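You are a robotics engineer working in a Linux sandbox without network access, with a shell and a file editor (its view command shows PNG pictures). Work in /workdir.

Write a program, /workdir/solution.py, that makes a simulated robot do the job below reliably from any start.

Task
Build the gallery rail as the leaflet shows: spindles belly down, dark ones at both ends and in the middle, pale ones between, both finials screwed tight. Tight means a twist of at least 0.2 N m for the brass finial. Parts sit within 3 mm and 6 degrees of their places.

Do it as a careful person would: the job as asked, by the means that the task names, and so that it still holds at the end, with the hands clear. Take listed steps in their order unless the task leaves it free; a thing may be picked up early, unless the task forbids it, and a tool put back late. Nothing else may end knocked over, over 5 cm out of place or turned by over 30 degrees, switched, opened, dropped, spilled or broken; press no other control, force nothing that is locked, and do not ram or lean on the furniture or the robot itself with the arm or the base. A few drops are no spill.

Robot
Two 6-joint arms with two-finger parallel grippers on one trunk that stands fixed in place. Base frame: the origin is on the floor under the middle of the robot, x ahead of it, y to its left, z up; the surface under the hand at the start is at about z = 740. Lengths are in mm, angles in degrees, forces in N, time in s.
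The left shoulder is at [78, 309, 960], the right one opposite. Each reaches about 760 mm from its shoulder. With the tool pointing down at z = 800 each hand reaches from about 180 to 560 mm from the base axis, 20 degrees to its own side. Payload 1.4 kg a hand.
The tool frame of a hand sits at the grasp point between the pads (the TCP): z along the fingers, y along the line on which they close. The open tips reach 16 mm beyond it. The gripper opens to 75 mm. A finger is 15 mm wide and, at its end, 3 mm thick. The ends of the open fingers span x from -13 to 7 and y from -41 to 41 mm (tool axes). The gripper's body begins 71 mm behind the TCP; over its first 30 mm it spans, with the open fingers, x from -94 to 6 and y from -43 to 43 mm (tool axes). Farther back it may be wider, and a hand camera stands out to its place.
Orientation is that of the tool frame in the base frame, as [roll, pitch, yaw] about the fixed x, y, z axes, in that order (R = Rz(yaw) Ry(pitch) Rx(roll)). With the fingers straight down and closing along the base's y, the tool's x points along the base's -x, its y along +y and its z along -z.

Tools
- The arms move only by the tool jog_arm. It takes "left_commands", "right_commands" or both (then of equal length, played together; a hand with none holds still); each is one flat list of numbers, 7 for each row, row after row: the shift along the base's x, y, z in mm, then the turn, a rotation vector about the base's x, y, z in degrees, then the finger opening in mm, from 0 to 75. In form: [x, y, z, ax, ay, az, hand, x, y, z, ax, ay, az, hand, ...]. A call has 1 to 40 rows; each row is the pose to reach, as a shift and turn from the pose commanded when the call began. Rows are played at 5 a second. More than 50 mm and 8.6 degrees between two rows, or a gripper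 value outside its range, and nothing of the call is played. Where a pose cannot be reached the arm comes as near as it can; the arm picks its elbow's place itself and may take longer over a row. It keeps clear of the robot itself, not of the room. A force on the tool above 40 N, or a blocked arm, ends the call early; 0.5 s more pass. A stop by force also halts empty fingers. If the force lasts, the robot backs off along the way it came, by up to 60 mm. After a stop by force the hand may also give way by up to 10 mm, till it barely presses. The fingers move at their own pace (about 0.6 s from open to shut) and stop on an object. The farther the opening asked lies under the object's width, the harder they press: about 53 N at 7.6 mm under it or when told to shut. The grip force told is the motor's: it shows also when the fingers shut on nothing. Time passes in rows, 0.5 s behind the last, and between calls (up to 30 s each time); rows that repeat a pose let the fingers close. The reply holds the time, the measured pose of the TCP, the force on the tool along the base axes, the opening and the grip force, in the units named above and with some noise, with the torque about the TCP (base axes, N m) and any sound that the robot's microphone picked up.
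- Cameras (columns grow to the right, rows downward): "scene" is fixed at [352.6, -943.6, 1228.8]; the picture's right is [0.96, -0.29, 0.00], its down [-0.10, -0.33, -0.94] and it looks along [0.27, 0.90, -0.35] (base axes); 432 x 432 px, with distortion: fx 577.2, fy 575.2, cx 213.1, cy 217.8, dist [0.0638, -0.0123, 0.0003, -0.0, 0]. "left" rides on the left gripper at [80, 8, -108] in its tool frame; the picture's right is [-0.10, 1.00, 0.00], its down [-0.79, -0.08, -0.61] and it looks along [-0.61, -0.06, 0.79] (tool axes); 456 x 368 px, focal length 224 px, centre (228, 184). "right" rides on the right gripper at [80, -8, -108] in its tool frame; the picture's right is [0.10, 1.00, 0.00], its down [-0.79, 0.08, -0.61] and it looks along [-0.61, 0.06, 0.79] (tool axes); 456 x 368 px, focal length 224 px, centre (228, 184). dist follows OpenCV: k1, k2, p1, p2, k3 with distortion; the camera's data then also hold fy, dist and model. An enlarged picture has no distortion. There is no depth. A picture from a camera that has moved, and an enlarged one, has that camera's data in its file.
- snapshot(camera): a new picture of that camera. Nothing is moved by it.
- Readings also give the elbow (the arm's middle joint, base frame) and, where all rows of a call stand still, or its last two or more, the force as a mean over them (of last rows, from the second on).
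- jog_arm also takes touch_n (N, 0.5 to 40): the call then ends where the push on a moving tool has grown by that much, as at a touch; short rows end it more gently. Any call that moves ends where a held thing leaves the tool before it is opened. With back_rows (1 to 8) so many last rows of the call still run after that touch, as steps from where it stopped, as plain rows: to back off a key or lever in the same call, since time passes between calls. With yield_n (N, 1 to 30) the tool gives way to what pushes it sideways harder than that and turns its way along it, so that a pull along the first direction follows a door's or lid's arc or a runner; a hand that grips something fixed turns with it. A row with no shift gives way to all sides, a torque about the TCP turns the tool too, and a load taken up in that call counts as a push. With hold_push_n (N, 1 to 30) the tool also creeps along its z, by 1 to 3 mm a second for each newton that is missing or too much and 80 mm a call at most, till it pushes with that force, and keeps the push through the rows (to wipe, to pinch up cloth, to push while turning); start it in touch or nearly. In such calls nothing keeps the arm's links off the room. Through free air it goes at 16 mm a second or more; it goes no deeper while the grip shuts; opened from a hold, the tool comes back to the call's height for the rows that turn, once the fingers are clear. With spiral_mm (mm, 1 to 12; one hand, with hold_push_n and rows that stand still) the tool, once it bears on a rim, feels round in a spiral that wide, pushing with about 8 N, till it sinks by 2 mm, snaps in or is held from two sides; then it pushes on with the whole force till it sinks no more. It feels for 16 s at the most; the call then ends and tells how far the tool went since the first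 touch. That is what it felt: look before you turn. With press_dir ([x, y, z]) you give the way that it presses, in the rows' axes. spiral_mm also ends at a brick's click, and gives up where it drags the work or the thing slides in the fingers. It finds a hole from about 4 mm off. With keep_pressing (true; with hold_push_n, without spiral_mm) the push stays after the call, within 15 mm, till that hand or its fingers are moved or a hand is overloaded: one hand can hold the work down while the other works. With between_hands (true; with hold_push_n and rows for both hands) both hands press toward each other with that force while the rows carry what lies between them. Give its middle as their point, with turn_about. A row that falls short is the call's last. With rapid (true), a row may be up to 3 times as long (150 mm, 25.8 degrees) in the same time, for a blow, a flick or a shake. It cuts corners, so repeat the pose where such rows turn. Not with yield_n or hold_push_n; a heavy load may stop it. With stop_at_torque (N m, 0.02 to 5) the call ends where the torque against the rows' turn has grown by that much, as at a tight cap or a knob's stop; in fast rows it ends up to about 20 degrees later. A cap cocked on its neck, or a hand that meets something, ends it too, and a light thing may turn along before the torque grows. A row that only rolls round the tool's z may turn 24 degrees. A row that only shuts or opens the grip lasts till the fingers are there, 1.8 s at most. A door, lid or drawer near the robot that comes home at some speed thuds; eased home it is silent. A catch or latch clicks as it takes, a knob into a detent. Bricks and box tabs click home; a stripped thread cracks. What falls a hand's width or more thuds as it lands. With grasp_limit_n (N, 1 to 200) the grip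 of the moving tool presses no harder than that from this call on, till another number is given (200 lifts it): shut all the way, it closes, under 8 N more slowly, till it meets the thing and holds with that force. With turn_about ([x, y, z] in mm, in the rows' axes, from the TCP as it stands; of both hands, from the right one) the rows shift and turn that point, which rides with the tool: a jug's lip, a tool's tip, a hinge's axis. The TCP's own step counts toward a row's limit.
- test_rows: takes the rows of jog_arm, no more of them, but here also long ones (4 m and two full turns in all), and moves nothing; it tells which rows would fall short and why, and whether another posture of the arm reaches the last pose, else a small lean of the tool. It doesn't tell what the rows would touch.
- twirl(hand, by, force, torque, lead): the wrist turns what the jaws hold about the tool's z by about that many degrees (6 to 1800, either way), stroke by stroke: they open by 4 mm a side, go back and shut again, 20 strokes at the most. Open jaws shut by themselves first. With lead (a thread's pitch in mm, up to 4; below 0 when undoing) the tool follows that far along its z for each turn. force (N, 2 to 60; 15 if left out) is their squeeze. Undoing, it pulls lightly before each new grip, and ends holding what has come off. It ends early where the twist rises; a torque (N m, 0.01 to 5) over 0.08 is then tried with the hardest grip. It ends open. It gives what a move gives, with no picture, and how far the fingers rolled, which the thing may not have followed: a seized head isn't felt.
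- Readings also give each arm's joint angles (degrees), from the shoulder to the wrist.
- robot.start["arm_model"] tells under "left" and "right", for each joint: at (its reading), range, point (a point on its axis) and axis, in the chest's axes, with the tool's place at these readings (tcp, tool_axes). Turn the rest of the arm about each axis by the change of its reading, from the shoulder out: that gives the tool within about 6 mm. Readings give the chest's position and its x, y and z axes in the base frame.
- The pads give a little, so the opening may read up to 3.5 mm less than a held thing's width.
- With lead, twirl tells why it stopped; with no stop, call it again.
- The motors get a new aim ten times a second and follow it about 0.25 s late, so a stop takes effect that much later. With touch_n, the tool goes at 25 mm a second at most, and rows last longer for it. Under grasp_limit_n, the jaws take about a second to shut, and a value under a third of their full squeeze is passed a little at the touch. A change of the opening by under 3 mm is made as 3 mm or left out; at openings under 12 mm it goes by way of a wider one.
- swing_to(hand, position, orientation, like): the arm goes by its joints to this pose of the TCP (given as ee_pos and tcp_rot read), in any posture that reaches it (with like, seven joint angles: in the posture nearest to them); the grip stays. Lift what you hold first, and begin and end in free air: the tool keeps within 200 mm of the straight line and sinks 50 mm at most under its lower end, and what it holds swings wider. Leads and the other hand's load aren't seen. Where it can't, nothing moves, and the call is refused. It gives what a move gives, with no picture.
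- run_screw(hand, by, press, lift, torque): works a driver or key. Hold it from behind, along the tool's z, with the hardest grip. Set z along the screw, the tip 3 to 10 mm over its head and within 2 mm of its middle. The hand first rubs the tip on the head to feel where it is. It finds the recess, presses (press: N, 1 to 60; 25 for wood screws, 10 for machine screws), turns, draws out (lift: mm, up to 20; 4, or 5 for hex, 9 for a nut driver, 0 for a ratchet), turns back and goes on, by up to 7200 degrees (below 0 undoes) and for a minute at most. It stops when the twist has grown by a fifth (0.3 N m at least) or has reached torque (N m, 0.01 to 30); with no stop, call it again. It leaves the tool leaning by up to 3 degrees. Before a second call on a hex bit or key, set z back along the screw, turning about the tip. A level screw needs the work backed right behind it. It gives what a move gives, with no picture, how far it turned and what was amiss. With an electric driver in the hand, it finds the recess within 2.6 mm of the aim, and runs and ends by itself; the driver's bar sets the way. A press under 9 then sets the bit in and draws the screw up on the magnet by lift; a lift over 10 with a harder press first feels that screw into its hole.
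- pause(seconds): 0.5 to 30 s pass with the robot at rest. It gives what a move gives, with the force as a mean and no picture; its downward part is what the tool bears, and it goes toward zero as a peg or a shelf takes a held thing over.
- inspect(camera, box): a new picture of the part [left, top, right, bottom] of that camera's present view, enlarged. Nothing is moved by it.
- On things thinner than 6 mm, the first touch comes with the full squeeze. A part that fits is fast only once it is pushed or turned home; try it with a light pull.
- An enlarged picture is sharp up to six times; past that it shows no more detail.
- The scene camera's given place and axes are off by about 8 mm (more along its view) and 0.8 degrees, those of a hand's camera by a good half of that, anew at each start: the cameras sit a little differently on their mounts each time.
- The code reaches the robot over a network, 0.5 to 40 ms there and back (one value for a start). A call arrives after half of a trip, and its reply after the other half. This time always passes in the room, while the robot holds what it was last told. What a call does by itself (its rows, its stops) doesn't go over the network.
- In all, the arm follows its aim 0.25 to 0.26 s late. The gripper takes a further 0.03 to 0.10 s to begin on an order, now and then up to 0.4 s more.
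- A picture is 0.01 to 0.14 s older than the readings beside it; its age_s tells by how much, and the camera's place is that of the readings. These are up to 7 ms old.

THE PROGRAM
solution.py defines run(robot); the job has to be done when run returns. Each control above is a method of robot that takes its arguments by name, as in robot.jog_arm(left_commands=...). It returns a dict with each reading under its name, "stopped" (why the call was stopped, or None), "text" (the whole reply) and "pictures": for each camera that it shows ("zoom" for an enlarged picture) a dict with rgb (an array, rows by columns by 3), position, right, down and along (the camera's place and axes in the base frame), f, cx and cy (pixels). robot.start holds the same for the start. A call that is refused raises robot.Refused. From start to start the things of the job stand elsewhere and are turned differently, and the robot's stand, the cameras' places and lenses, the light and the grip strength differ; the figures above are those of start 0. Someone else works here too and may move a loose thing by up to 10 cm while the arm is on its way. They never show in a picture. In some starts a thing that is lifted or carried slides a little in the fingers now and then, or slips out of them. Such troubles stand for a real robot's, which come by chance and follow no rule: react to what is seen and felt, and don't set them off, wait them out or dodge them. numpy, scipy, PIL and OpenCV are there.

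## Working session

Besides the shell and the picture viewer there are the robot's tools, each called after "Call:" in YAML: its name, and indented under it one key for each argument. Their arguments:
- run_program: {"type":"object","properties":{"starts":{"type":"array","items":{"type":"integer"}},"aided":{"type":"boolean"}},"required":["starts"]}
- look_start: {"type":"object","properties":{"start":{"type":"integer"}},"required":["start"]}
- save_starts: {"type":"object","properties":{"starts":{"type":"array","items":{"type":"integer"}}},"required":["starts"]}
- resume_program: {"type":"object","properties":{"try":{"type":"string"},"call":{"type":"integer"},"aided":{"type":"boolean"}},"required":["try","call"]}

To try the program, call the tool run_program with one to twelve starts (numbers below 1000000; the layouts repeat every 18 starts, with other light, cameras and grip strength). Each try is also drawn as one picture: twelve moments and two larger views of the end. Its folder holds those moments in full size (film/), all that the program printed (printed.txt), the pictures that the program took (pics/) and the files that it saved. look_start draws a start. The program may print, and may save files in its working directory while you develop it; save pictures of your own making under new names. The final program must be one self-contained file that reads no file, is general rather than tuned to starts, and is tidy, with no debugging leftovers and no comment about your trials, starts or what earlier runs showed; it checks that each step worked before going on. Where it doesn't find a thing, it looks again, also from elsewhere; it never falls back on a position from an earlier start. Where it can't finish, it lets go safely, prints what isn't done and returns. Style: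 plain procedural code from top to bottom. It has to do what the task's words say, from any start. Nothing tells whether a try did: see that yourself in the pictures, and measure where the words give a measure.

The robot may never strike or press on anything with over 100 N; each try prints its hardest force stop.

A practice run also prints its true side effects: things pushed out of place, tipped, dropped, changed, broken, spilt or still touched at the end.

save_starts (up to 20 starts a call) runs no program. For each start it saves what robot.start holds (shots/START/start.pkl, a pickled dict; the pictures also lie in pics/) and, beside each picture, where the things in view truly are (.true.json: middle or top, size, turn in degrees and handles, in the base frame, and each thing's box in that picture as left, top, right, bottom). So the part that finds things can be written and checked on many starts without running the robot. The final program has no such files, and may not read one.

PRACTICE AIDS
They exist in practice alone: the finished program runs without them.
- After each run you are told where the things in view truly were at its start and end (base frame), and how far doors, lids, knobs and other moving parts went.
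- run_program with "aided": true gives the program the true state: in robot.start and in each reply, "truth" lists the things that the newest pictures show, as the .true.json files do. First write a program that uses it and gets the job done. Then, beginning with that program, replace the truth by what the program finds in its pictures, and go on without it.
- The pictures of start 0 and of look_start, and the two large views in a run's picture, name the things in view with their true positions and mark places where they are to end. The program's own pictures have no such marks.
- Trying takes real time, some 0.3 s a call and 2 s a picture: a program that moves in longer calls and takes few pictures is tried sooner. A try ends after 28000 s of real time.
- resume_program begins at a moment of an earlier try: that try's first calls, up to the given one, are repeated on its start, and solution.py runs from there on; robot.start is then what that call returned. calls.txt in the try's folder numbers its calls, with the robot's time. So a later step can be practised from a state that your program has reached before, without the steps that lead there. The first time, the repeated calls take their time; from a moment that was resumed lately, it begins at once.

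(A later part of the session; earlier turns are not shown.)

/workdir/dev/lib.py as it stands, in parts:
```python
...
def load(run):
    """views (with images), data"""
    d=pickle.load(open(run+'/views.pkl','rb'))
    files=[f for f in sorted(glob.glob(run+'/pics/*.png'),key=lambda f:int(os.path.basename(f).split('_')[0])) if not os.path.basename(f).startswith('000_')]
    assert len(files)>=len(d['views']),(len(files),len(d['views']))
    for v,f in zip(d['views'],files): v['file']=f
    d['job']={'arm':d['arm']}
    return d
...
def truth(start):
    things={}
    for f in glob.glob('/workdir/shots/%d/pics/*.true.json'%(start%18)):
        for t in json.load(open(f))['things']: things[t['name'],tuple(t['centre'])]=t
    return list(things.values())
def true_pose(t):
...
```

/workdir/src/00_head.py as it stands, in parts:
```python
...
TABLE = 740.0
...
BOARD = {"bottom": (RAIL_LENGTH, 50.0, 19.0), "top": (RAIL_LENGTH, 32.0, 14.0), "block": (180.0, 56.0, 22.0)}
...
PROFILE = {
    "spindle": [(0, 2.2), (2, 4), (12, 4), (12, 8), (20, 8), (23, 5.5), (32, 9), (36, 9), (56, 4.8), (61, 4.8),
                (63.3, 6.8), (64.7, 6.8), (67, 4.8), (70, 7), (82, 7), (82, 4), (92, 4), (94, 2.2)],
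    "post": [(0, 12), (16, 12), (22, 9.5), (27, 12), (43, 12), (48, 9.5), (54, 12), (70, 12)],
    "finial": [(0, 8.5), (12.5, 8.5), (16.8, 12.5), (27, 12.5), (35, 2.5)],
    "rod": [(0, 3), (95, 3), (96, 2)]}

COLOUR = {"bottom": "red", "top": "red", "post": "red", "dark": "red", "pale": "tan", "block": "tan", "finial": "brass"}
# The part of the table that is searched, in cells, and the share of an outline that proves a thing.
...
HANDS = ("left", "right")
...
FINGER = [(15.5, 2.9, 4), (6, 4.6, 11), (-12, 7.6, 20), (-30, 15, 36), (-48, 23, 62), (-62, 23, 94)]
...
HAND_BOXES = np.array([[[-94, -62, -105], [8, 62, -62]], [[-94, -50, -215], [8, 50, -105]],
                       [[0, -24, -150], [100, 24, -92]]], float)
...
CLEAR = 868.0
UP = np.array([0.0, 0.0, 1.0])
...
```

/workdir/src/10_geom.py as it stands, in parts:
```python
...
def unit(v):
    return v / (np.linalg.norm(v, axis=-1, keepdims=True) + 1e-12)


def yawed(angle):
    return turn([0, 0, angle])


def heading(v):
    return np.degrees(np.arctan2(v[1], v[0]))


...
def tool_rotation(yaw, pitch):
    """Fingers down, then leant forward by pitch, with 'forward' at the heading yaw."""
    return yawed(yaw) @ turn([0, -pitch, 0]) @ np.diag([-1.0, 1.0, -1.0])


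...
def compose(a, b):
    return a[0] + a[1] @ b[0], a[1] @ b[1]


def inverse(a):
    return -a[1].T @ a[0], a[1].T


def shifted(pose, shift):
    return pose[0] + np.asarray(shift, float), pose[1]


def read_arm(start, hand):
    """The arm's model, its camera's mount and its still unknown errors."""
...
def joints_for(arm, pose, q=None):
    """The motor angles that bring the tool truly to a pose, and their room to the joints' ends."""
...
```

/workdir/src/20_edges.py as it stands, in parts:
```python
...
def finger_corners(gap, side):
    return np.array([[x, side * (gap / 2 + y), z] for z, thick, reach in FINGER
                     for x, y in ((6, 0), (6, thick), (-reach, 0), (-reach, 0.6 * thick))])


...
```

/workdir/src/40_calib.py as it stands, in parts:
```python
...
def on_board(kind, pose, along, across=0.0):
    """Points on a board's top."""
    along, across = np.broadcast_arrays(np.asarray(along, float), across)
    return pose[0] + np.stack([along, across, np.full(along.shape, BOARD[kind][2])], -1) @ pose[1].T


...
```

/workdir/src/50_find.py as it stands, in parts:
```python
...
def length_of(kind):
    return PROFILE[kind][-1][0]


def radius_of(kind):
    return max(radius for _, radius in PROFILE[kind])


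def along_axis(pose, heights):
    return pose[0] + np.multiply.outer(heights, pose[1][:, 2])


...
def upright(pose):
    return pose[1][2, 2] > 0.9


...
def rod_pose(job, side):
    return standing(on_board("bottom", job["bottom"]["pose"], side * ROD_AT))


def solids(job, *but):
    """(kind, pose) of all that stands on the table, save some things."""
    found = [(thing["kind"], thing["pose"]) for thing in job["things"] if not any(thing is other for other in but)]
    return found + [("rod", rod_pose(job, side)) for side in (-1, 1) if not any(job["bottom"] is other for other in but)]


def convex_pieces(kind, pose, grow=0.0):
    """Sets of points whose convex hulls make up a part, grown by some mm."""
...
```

```bash
cd /workdir && cat > src/60_plan.py <<'EOF'
# ---------------------------------------------------------------- choosing a grip

def cloud(parts):
    """Balls (x, y, z, radius) that stand for the parts, given as (kind, pose)."""
    balls = [np.zeros((0, 4))]
    for kind, pose in parts:
        if kind in BOARD:
            length, width, _ = BOARD[kind]
            along, across = np.meshgrid(np.linspace(-0.5, 0.5, int(length / 6)) * length, np.linspace(-0.5, 0.5, 5) * width)
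            balls.append(np.c_[on_board(kind, pose, along.ravel(), across.ravel()), np.zeros(along.size)])
        else:
            heights = np.arange(0.4 * radius_of(kind), length_of(kind) - 2, 3)
            balls.append(np.c_[along_axis(pose, heights), np.interp(heights, *np.transpose(PROFILE[kind]))])
    return np.vstack(balls)


def hand_corners(tool):
    boxes = [list(itertools.product(*box.T)) for box in HAND_BOXES]
    return tool[0] + np.vstack(boxes) @ tool[1].T


def finger_points(tool, opening):
    return tool[0] + np.vstack([finger_corners(opening, side) for side in (-1, 1)]) @ tool[1].T


def clearance(tool, opening, balls):
    """How far the hand keeps from the balls, and its body from the table."""
    local = (balls[:, :3] - tool[0]) @ tool[1]
    x, y, z = local.T
    heights, thick, reach = np.array(FINGER[::-1]).T
    half = np.interp(z, heights, thick) / 2
    beyond = [np.c_[np.maximum(x - 7, -np.interp(z, heights, reach) - x), np.abs(np.abs(y) - opening / 2 - half) - half,
                    np.maximum(z - 16, heights[0] - z)]]
    beyond += [np.maximum(low - local, local - high) for low, high in HAND_BOXES]
    nearest = (np.linalg.norm(np.maximum(beyond, 0), axis=2) - balls[:, 3]).min(initial=50)
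    return min(nearest, hand_corners(tool)[:, 2].min() - TABLE)


def above(tool, load=None):
    """The pose raised till the hand and its load, given as (kind, pose in the tool), are over all things."""
    points = [hand_corners(tool), finger_points(tool, 40)]
    if load:
        points.append(convex_pieces(load[0], compose(tool, load[1])).reshape(-1, 3))
    return shifted(tool, max(0, CLEAR - np.vstack(points)[:, 2].min()) * UP)


def pose_cost(job, hand, tool, opening, balls, load=None):
    """How awkward a tool pose is, with the way down to it; infinite if it can't be had."""
    arm = job["arm"][hand]
    free = clearance(tool, opening, balls) if np.linalg.norm((tool[0] - 130 * tool[1][:, 2] - arm["points"][0])[:2]) < 640 else 0
    if free < 1.5:
        return np.inf
    q, room = joints_for(arm, tool)
    if room > 2:
        room = min(room, joints_for(arm, above(tool, load), q)[1])
    if room <= 2:
        return np.inf
    lean = np.degrees(np.arccos(np.clip(-tool[1][2, 2], -1, 1)))
    return (max(0, 12 - free) ** 2 + max(0, 12 - room) ** 2) / 8 + abs(lean - 15) / 10 + abs(q[5]) / 45 + abs(q[4] - 90) / 30


def grips(thing):
    """The tool poses that grip a turned part, each with the part's pose in the tool."""
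    kind, pose = thing["kind"], thing["pose"]
    axis = pose[1][:, 2]
    if upright(pose):
        rotations = [tool_rotation(yaw, pitch) for yaw in range(-120, 121, 15) for pitch in (0, 15, 25, 35, 45, 55, 62)]
    else:
        rotations = [tool_rotation(heading(way * axis), pitch) for way in (1, -1) for pitch in range(-45, 56, 5)]
    for rotation in rotations:
        tool = along_axis(pose, GRIP_AT[kind]) + 3 * rotation[:, 0], rotation
        tool = shifted(tool, max(0, TABLE + 3 - finger_points(tool, 0)[:, 2].min()) * UP)
        across = unit(np.cross(rotation[:, 1], axis))
        yield tool, compose(inverse(tool), (pose[0], np.c_[across, np.cross(axis, across), axis]))


def spins(point):
    """The poses of a turned part that stands at a point."""
    return [(np.array(point, float), yawed(yaw)) for yaw in range(-180, 180, 15)]


def best_grip(job, hands, thing, goals, allowed=lambda held: True):
    """The least awkward way to take a thing to one of some poses: (cost, hand, tool, pose in the tool, goal), or None."""
    kind = thing["kind"]
    balls, opening, plans = cloud(solids(job, thing)), 2 * GRIP_RADIUS[kind] + 12, []
    for hand in hands:
        at_goal = {}
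        for tool, held in grips(thing):
            key = tuple(np.round(np.r_[held[0], 20 * held[1][:, 2]]))
            if allowed(held) and key not in at_goal:
                tools = [compose(goal, inverse(held)) for goal in goals]
                costs = [pose_cost(job, hand, pose, opening, balls, (kind, held)) if pose[1][2, 2] < -0.2 else np.inf for pose in tools]
                at_goal[key] = min(costs), goals[int(np.argmin(costs))]
            if allowed(held) and at_goal[key][0] < np.inf:
                cost = at_goal[key][0] + pose_cost(job, hand, tool, opening, balls, (kind, held))
                plans.append((cost, hand, tool, held, at_goal[key][1]))
    return min((plan for plan in plans if plan[0] < np.inf), key=lambda plan: plan[0], default=None)


EOF
python3 - <<'EOF'
def sub(f,a,b):
    s=open(f).read(); assert a in s,(f,a); open(f,'w').write(s.replace(a,b))
sub('/workdir/src/00_head.py','COLOUR = {','''# At what height a part is gripped, and its radius there.
GRIP_AT = {"spindle": 77.0, "post": 52.0, "finial": 23.0}
GRIP_RADIUS = {"spindle": 7.0, "post": 12.0, "finial": 13.0}
COLOUR = {''')
EOF
cat > dev/p2.py <<'EOF'
exec(open('dev/lib.py').read())
def desc(R): return '(%4.0f,%3.0f)'%(heading(np.cross(R[:,1],UP)),np.degrees(np.arcsin(R[:,2]@np.cross(R[:,1],UP))))
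for L in range(int(sys.argv[1]),18,2):
    st=pickle.load(open('shots/%d/start.pkl'%L,'rb'))
    job={'arm':{h:read_arm(st,h) for h in HANDS},'things':[dict(kind=k,pose=p,name=t['name']) for t in truth(L) for k,p in [true_pose(t)] if k]}
    job['bottom']=[t for t in job['things'] if t['kind']=='bottom'][0]
    out='%2d'%L
    for side,hand in((1,'left'),(-1,'right')):
        post=max((t for t in job['things'] if t['kind']=='post'),key=lambda t:side*t['pose'][0][1])
        t=time.time(); p=best_grip(job,[hand],post,spins(rod_pose(job,side)[0]))
        out+=' | %s post%s %.1fs '%(hand[0],post['pose'][0][:2].astype(int),time.time()-t)+('None' if p is None else '%.1f %s %s'%(p[0],desc(p[2][1]),desc(compose(p[4],inverse(p[3]))[1])))
    print(out,flush=True)
EOF
python3 dev/p2.py 0 > out/a & python3 dev/p2.py 1 > out/b; wait; sort -n out/a out/b
```

```text
 0 | l post[400  56] 0.9s 6.6 ( -30, 45) ( -15, 45) | r post[ 445 -205] 1.1s 4.3 (  15, 35) (   0, 35)
 1 | l post[407 294] 1.0s 0.2 (   0, 15) ( -15, 15) | r post[ 622 -198] 1.4s 11.3 (  15, 35) (  15, 35)
 2 | l post[621  86] 1.3s 15.0 (   0, 45) ( -15, 45) | r post[ 736 -357] 1.0s 8.5 ( -15, 55) (  -0, 55)
 3 | l post[347 120] 1.2s 2.2 ( -30, 25) ( -15, 25) | r post[ 628 -301] 1.4s 9.0 ( -30, 35) (  -0, 35)
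 4 | l post[561 291] 1.2s 0.2 (   0, 15) ( -15, 15) | r post[ 341 -504] 1.3s 2.2 ( -30, 25) (  -0, 25)
 5 | l post[523 159] 1.0s 4.3 ( -15, 35) (  -0, 35) | r post[524 -44] 1.2s 4.2 (  30, 35) (  15, 35)
 6 | l post[315 289] 1.1s 0.2 (   0, 15) ( -15, 15) | r post[ 774 -261] 1.1s None
 7 | l post[505 189] 1.0s 4.1 ( -15, 35) ( -15, 35) | r post[ 365 -156] 1.2s 2.3 (  30, 25) (   0, 25)
 8 | l post[533 372] 1.0s 0.4 (  15, 15) (   0, 15) | r post[ 673 -270] 1.3s 6.2 (   0, 45) (  15, 45)
 9 | l post[548 352] 1.1s 5.0 ( -15, 35) ( -15, 35) | r post[ 422 -321] 1.1s 0.2 (   0, 15) (   0, 15)
10 | l post[658 475] 1.4s 6.9 (   0, 45) (   0, 45) | r post[ 602 -350] 1.4s 2.5 (   0, 25) (  30, 25)
11 | l post[286 433] 1.0s 0.2 (  30, 15) ( -15, 15) | r post[ 640 -233] 1.3s 4.4 (   0, 35) (  15, 35)
12 | l post[684 492] 1.2s 8.4 (  15, 55) (   0, 55) | r post[ 585 -269] 1.3s 2.5 (  15, 25) (  15, 25)
13 | l post[547 436] 1.3s 0.1 (  15, 15) ( -15, 15) | r post[301 -78] 1.2s 2.3 (  45, 25) (  15, 25)
14 | l post[500 103] 1.2s 2.3 ( -30, 25) ( -15, 25) | r post[ 267 -395] 1.2s 2.2 ( -30, 25) (  -0, 25)
15 | l post[661 477] 1.4s 6.3 (  15, 45) ( -15, 45) | r post[ 737 -379] 1.1s 8.7 (   0, 55) (  15, 55)
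16 | l post[668  71] 1.2s None | r post[ 710 -394] 1.3s 9.3 ( -30, 55) (  -0, 55)
17 | l post[645  76] 1.3s 6.4 ( -15, 45) ( -15, 45) | r post[ 259 -303] 1.2s 0.2 (   0, 15) (   0, 15)
```

```bash
cd /workdir && cat > dev/p3.py <<'EOF'
exec(open('dev/lib.py').read())
for L,side,hand in((6,-1,'right'),(16,1,'left')):
    st=pickle.load(open('shots/%d/start.pkl'%L,'rb'))
    job={'arm':{h:read_arm(st,h) for h in HANDS},'things':[dict(kind=k,pose=p,name=t['name']) for t in truth(L) for k,p in [true_pose(t)] if k]}
    job['bottom']=[t for t in job['things'] if t['kind']=='bottom'][0]
    print(job['bottom']['pose'][0],heading(job['bottom']['pose'][1][:,0]),[(t['kind'],t['pose'][0][:2]) for t in job['things'] if t['kind'] in('block','top','post')])
    post=max((t for t in job['things'] if t['kind']=='post'),key=lambda t:side*t['pose'][0][1])
    balls=cloud(solids(job,post)); arm=job['arm'][hand]
    for yaw in (-45,-30,-15,0,15):
        out='%4d'%yaw
        for pitch in (35,45,50,55,60,65):
            R=tool_rotation(yaw,pitch); tool=(along_axis(post['pose'],58)+3*R[:,0],R)
            q,room=joints_for(arm,tool)
            out+=' | %d: c%4.0f r%4.0f %4.0f'%(pitch,clearance(tool,36,balls),room,joints_for(arm,shifted(tool,[0,0,125]))[1])
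        print(out)
EOF
python3 dev/p3.py; ls runs/010_start0/film
```

```text
[552. -20. 740.] 95.0 [('top', array([437.,  10.])), ('post', array([315., 289.])), ('post', array([ 774., -261.])), ('block', array([533., 306.])), ('block', array([ 513., -317.]))]
 -45 | 35: c  50 r-102 -123 | 45: c  50 r -86  -87 | 50: c  38 r -73  -85 | 55: c  26 r -66  -77 | 60: c  15 r -58  -68 | 65: c   4 r -47  -57
 -30 | 35: c  50 r -86 -111 | 45: c  50 r -65  -79 | 50: c  38 r -54  -58 | 55: c  26 r -43  -52 | 60: c  15 r -31  -42 | 65: c   4 r -20  -32
 -15 | 35: c  32 r -72 -101 | 45: c  22 r -51  -69 | 50: c  19 r -40  -52 | 55: c  19 r -23  -41 | 60: c  15 r  -8  -24 | 65: c   4 r  14   -0
   0 | 35: c  32 r -75  -96 | 45: c  22 r -44  -65 | 50: c  19 r -32  -48 | 55: c  19 r -15  -30 | 60: c  14 r  10  -14 | 65: c   2 r  22   13
  15 | 35: c  34 r -77  -98 | 45: c  16 r -46  -67 | 50: c  14 r -34  -52 | 55: c  14 r -20  -34 | 60: c  12 r   5  -19 | 65: c   3 r  19    9
[570. -35. 740.] 96.00000000000001 [('top', array([402., -31.])), ('post', array([668.,  71.])), ('post', array([ 710., -394.])), ('block', array([508., 267.])), ('block', array([ 466., -371.]))]
 -45 | 35: c  -3 r -28  -55 | 45: c  -3 r  15  -20 | 50: c  -3 r  28    8 | 55: c  -3 r  37   25 | 60: c  -3 r  44   36 | 65: c  -3 r  50   44
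 -30 | 35: c   6 r -26  -48 | 45: c   6 r  25  -10 | 50: c   6 r  36   21 | 55: c   6 r  44   34 | 60: c   0 r  51   43 | 65: c   0 r  56   51
 -15 | 35: c  46 r -24  -47 | 45: c  31 r  25   -5 | 50: c  19 r  36   22 | 55: c   7 r  45   35 | 60: c   0 r  51   44 | 65: c   0 r  56   52
   0 | 35: c  50 r -28  -52 | 45: c  31 r  19  -16 | 50: c  19 r  31   13 | 55: c   7 r  40   28 | 60: c   0 r  46   38 | 65: c   0 r  52   46
  15 | 35: c  50 r -37  -63 | 45: c  31 r -11  -32 | 50: c  19 r  16  -18 | 55: c   7 r  27    9 | 60: c   0 r  35   24 | 65: c   0 r  41   34
00_0s.png
01_5s.png
02_11s.png
03_19s.png
04_26s.png
05_32s.png
06_45s.png
07_51s.png
08_61s.png
09_67s.png
10_73s.png
11_76s.png
```

View /workdir/runs/011_start24/film.png

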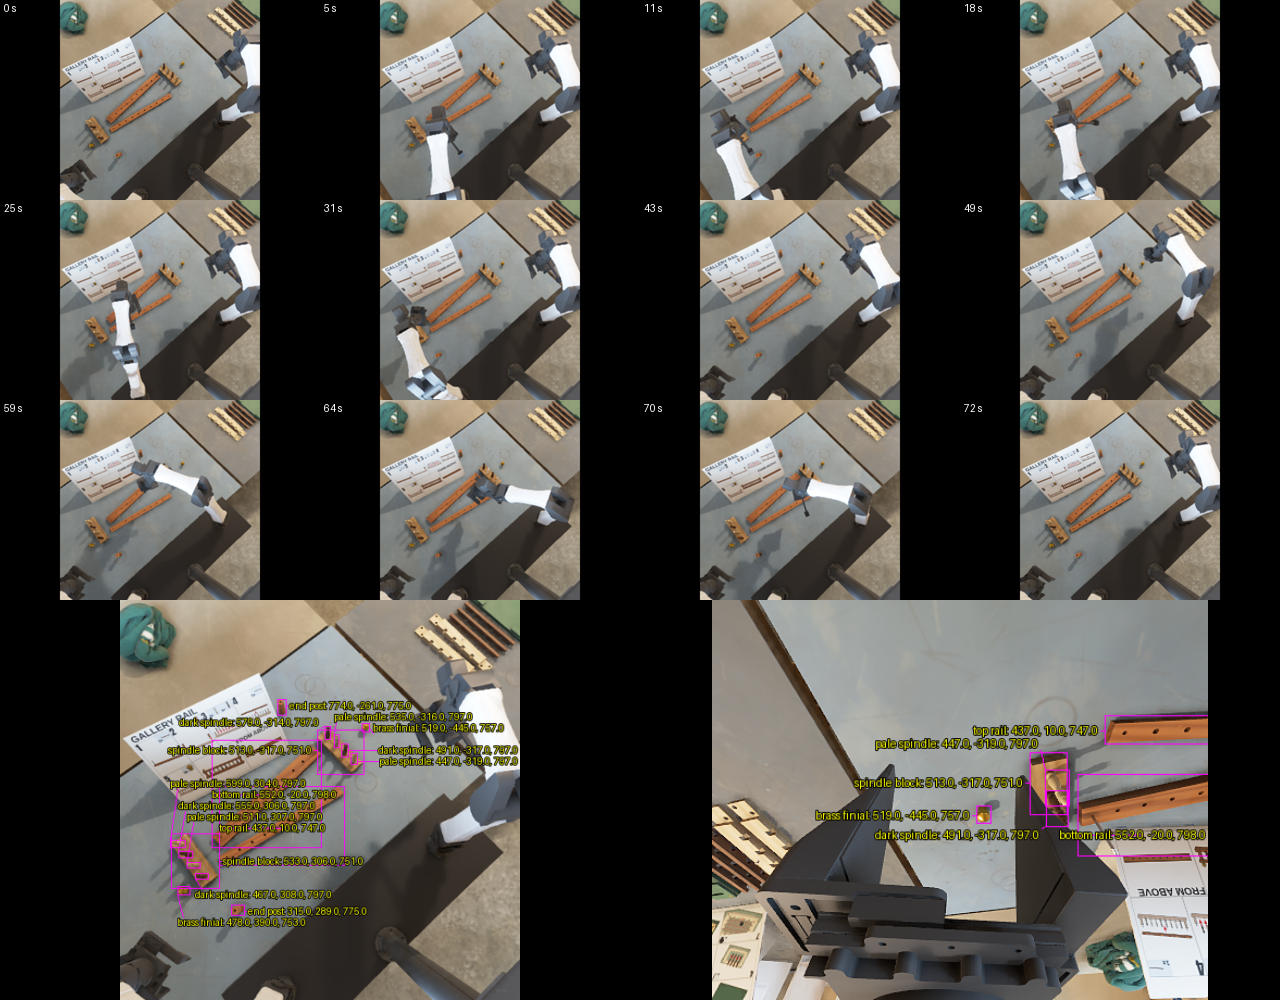

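```bash
cd /workdir && ls . src dev runs && wc -l src/*.py && cat dev/build.sh dev/hook.py
```

```text
.:
dev
out
pics
runs
shots
solution.py
src
start0

dev:
build.sh
c1.py
c2.py
c3.py
c4.py
c5.py
c6.py
c7.py
e1.py
e2.py
e3.py
e4.py
e5.py
exp_head.py
f1.py
g1.py
h1.py
h2.py
h3.py
h4.py
hook.py
kin.py
lib.py
m1.py
m2.py
m3.py
m4.py
m5.py
m6.py
mont.py
p1.py
p2.py
p3.py
prof.py
s1.py
s2.py
s3.py
t1.py
t2.py
tab.py

runs:
002_start1
003_start5
004_start7
005_start22
005_start4
005_start7
006_start8
007_start8
008_start8
009_start8
010_start0
010_start5
010_start7
011_start18
011_start19
011_start20
011_start21
011_start24
011_start26
011_start27
011_start28
011_start29
011_start30

src:
00_head.py
10_geom.py
20_edges.py
30_motion.py
40_calib.py
50_find.py
60_plan.py
90_main.py
   68 src/00_head.py
  131 src/10_geom.py
  236 src/20_edges.py
  155 src/30_motion.py
  290 src/40_calib.py
  207 src/50_find.py
   99 src/60_plan.py
    7 src/90_main.py
 1193 total
#!/bin/bash
cd /workdir
if [ -n "$1" ]; then cat src/*.py dev/hook.py "$@" > solution.py; else cat src/*.py > solution.py; fi
python3 -c "compile(open('solution.py').read(),'s','exec')"

# ======== dev hooks
import pickle,time,traceback
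np.set_printoptions(precision=2,suppress=True,linewidth=200)
_OUT=open('out.txt','w'); VIEWS=[]; JOB={}
def log(*a):
    j=JOB.get('job'); print('[%5.0f c%d v%d]'%(j['reading']['time_s'] if j else 0,JOB.get('calls',0),len(VIEWS)),*a,file=_OUT,flush=True)
class Counted:
    def __init__(s,r): s.r=r; s.start=r.start; s.Refused=r.Refused
    def __getattr__(s,n):
        def f(**k):
            JOB['calls']=JOB.get('calls',0)+1
            r=getattr(s.r,n)(**k)
            if r.get('truth'): JOB['truth']=r['truth']
            extra=[l for l in r['text'].split('\n') if not l.startswith(('left_','right_','chest','time_s','taken','left joints','right joints')) and 'times; it has' not in l]
            if extra or r.get('stopped'): log('   <',n,r.get('stopped'),'|'.join(extra))
            return r
        return f
_begin=begin
def begin(robot):
    JOB['job']=_begin(Counted(robot)); return JOB['job']
_look=look
def look(job,hand,box=None):
    v=_look(job,hand,box); v['n']=len(VIEWS); v['call']=JOB['calls']; VIEWS.append({k:x for k,x in v.items()}); return v
def dump(name='views.pkl',**extra):
    j=JOB['job']
    for v in VIEWS:
        if not isinstance(v['rgb'],bytes): v['rgb']=None
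    pickle.dump(dict(views=VIEWS,arm=j['arm'],start={k:x for k,x in j['robot'].start.items()},**extra),open(name,'wb'))
```

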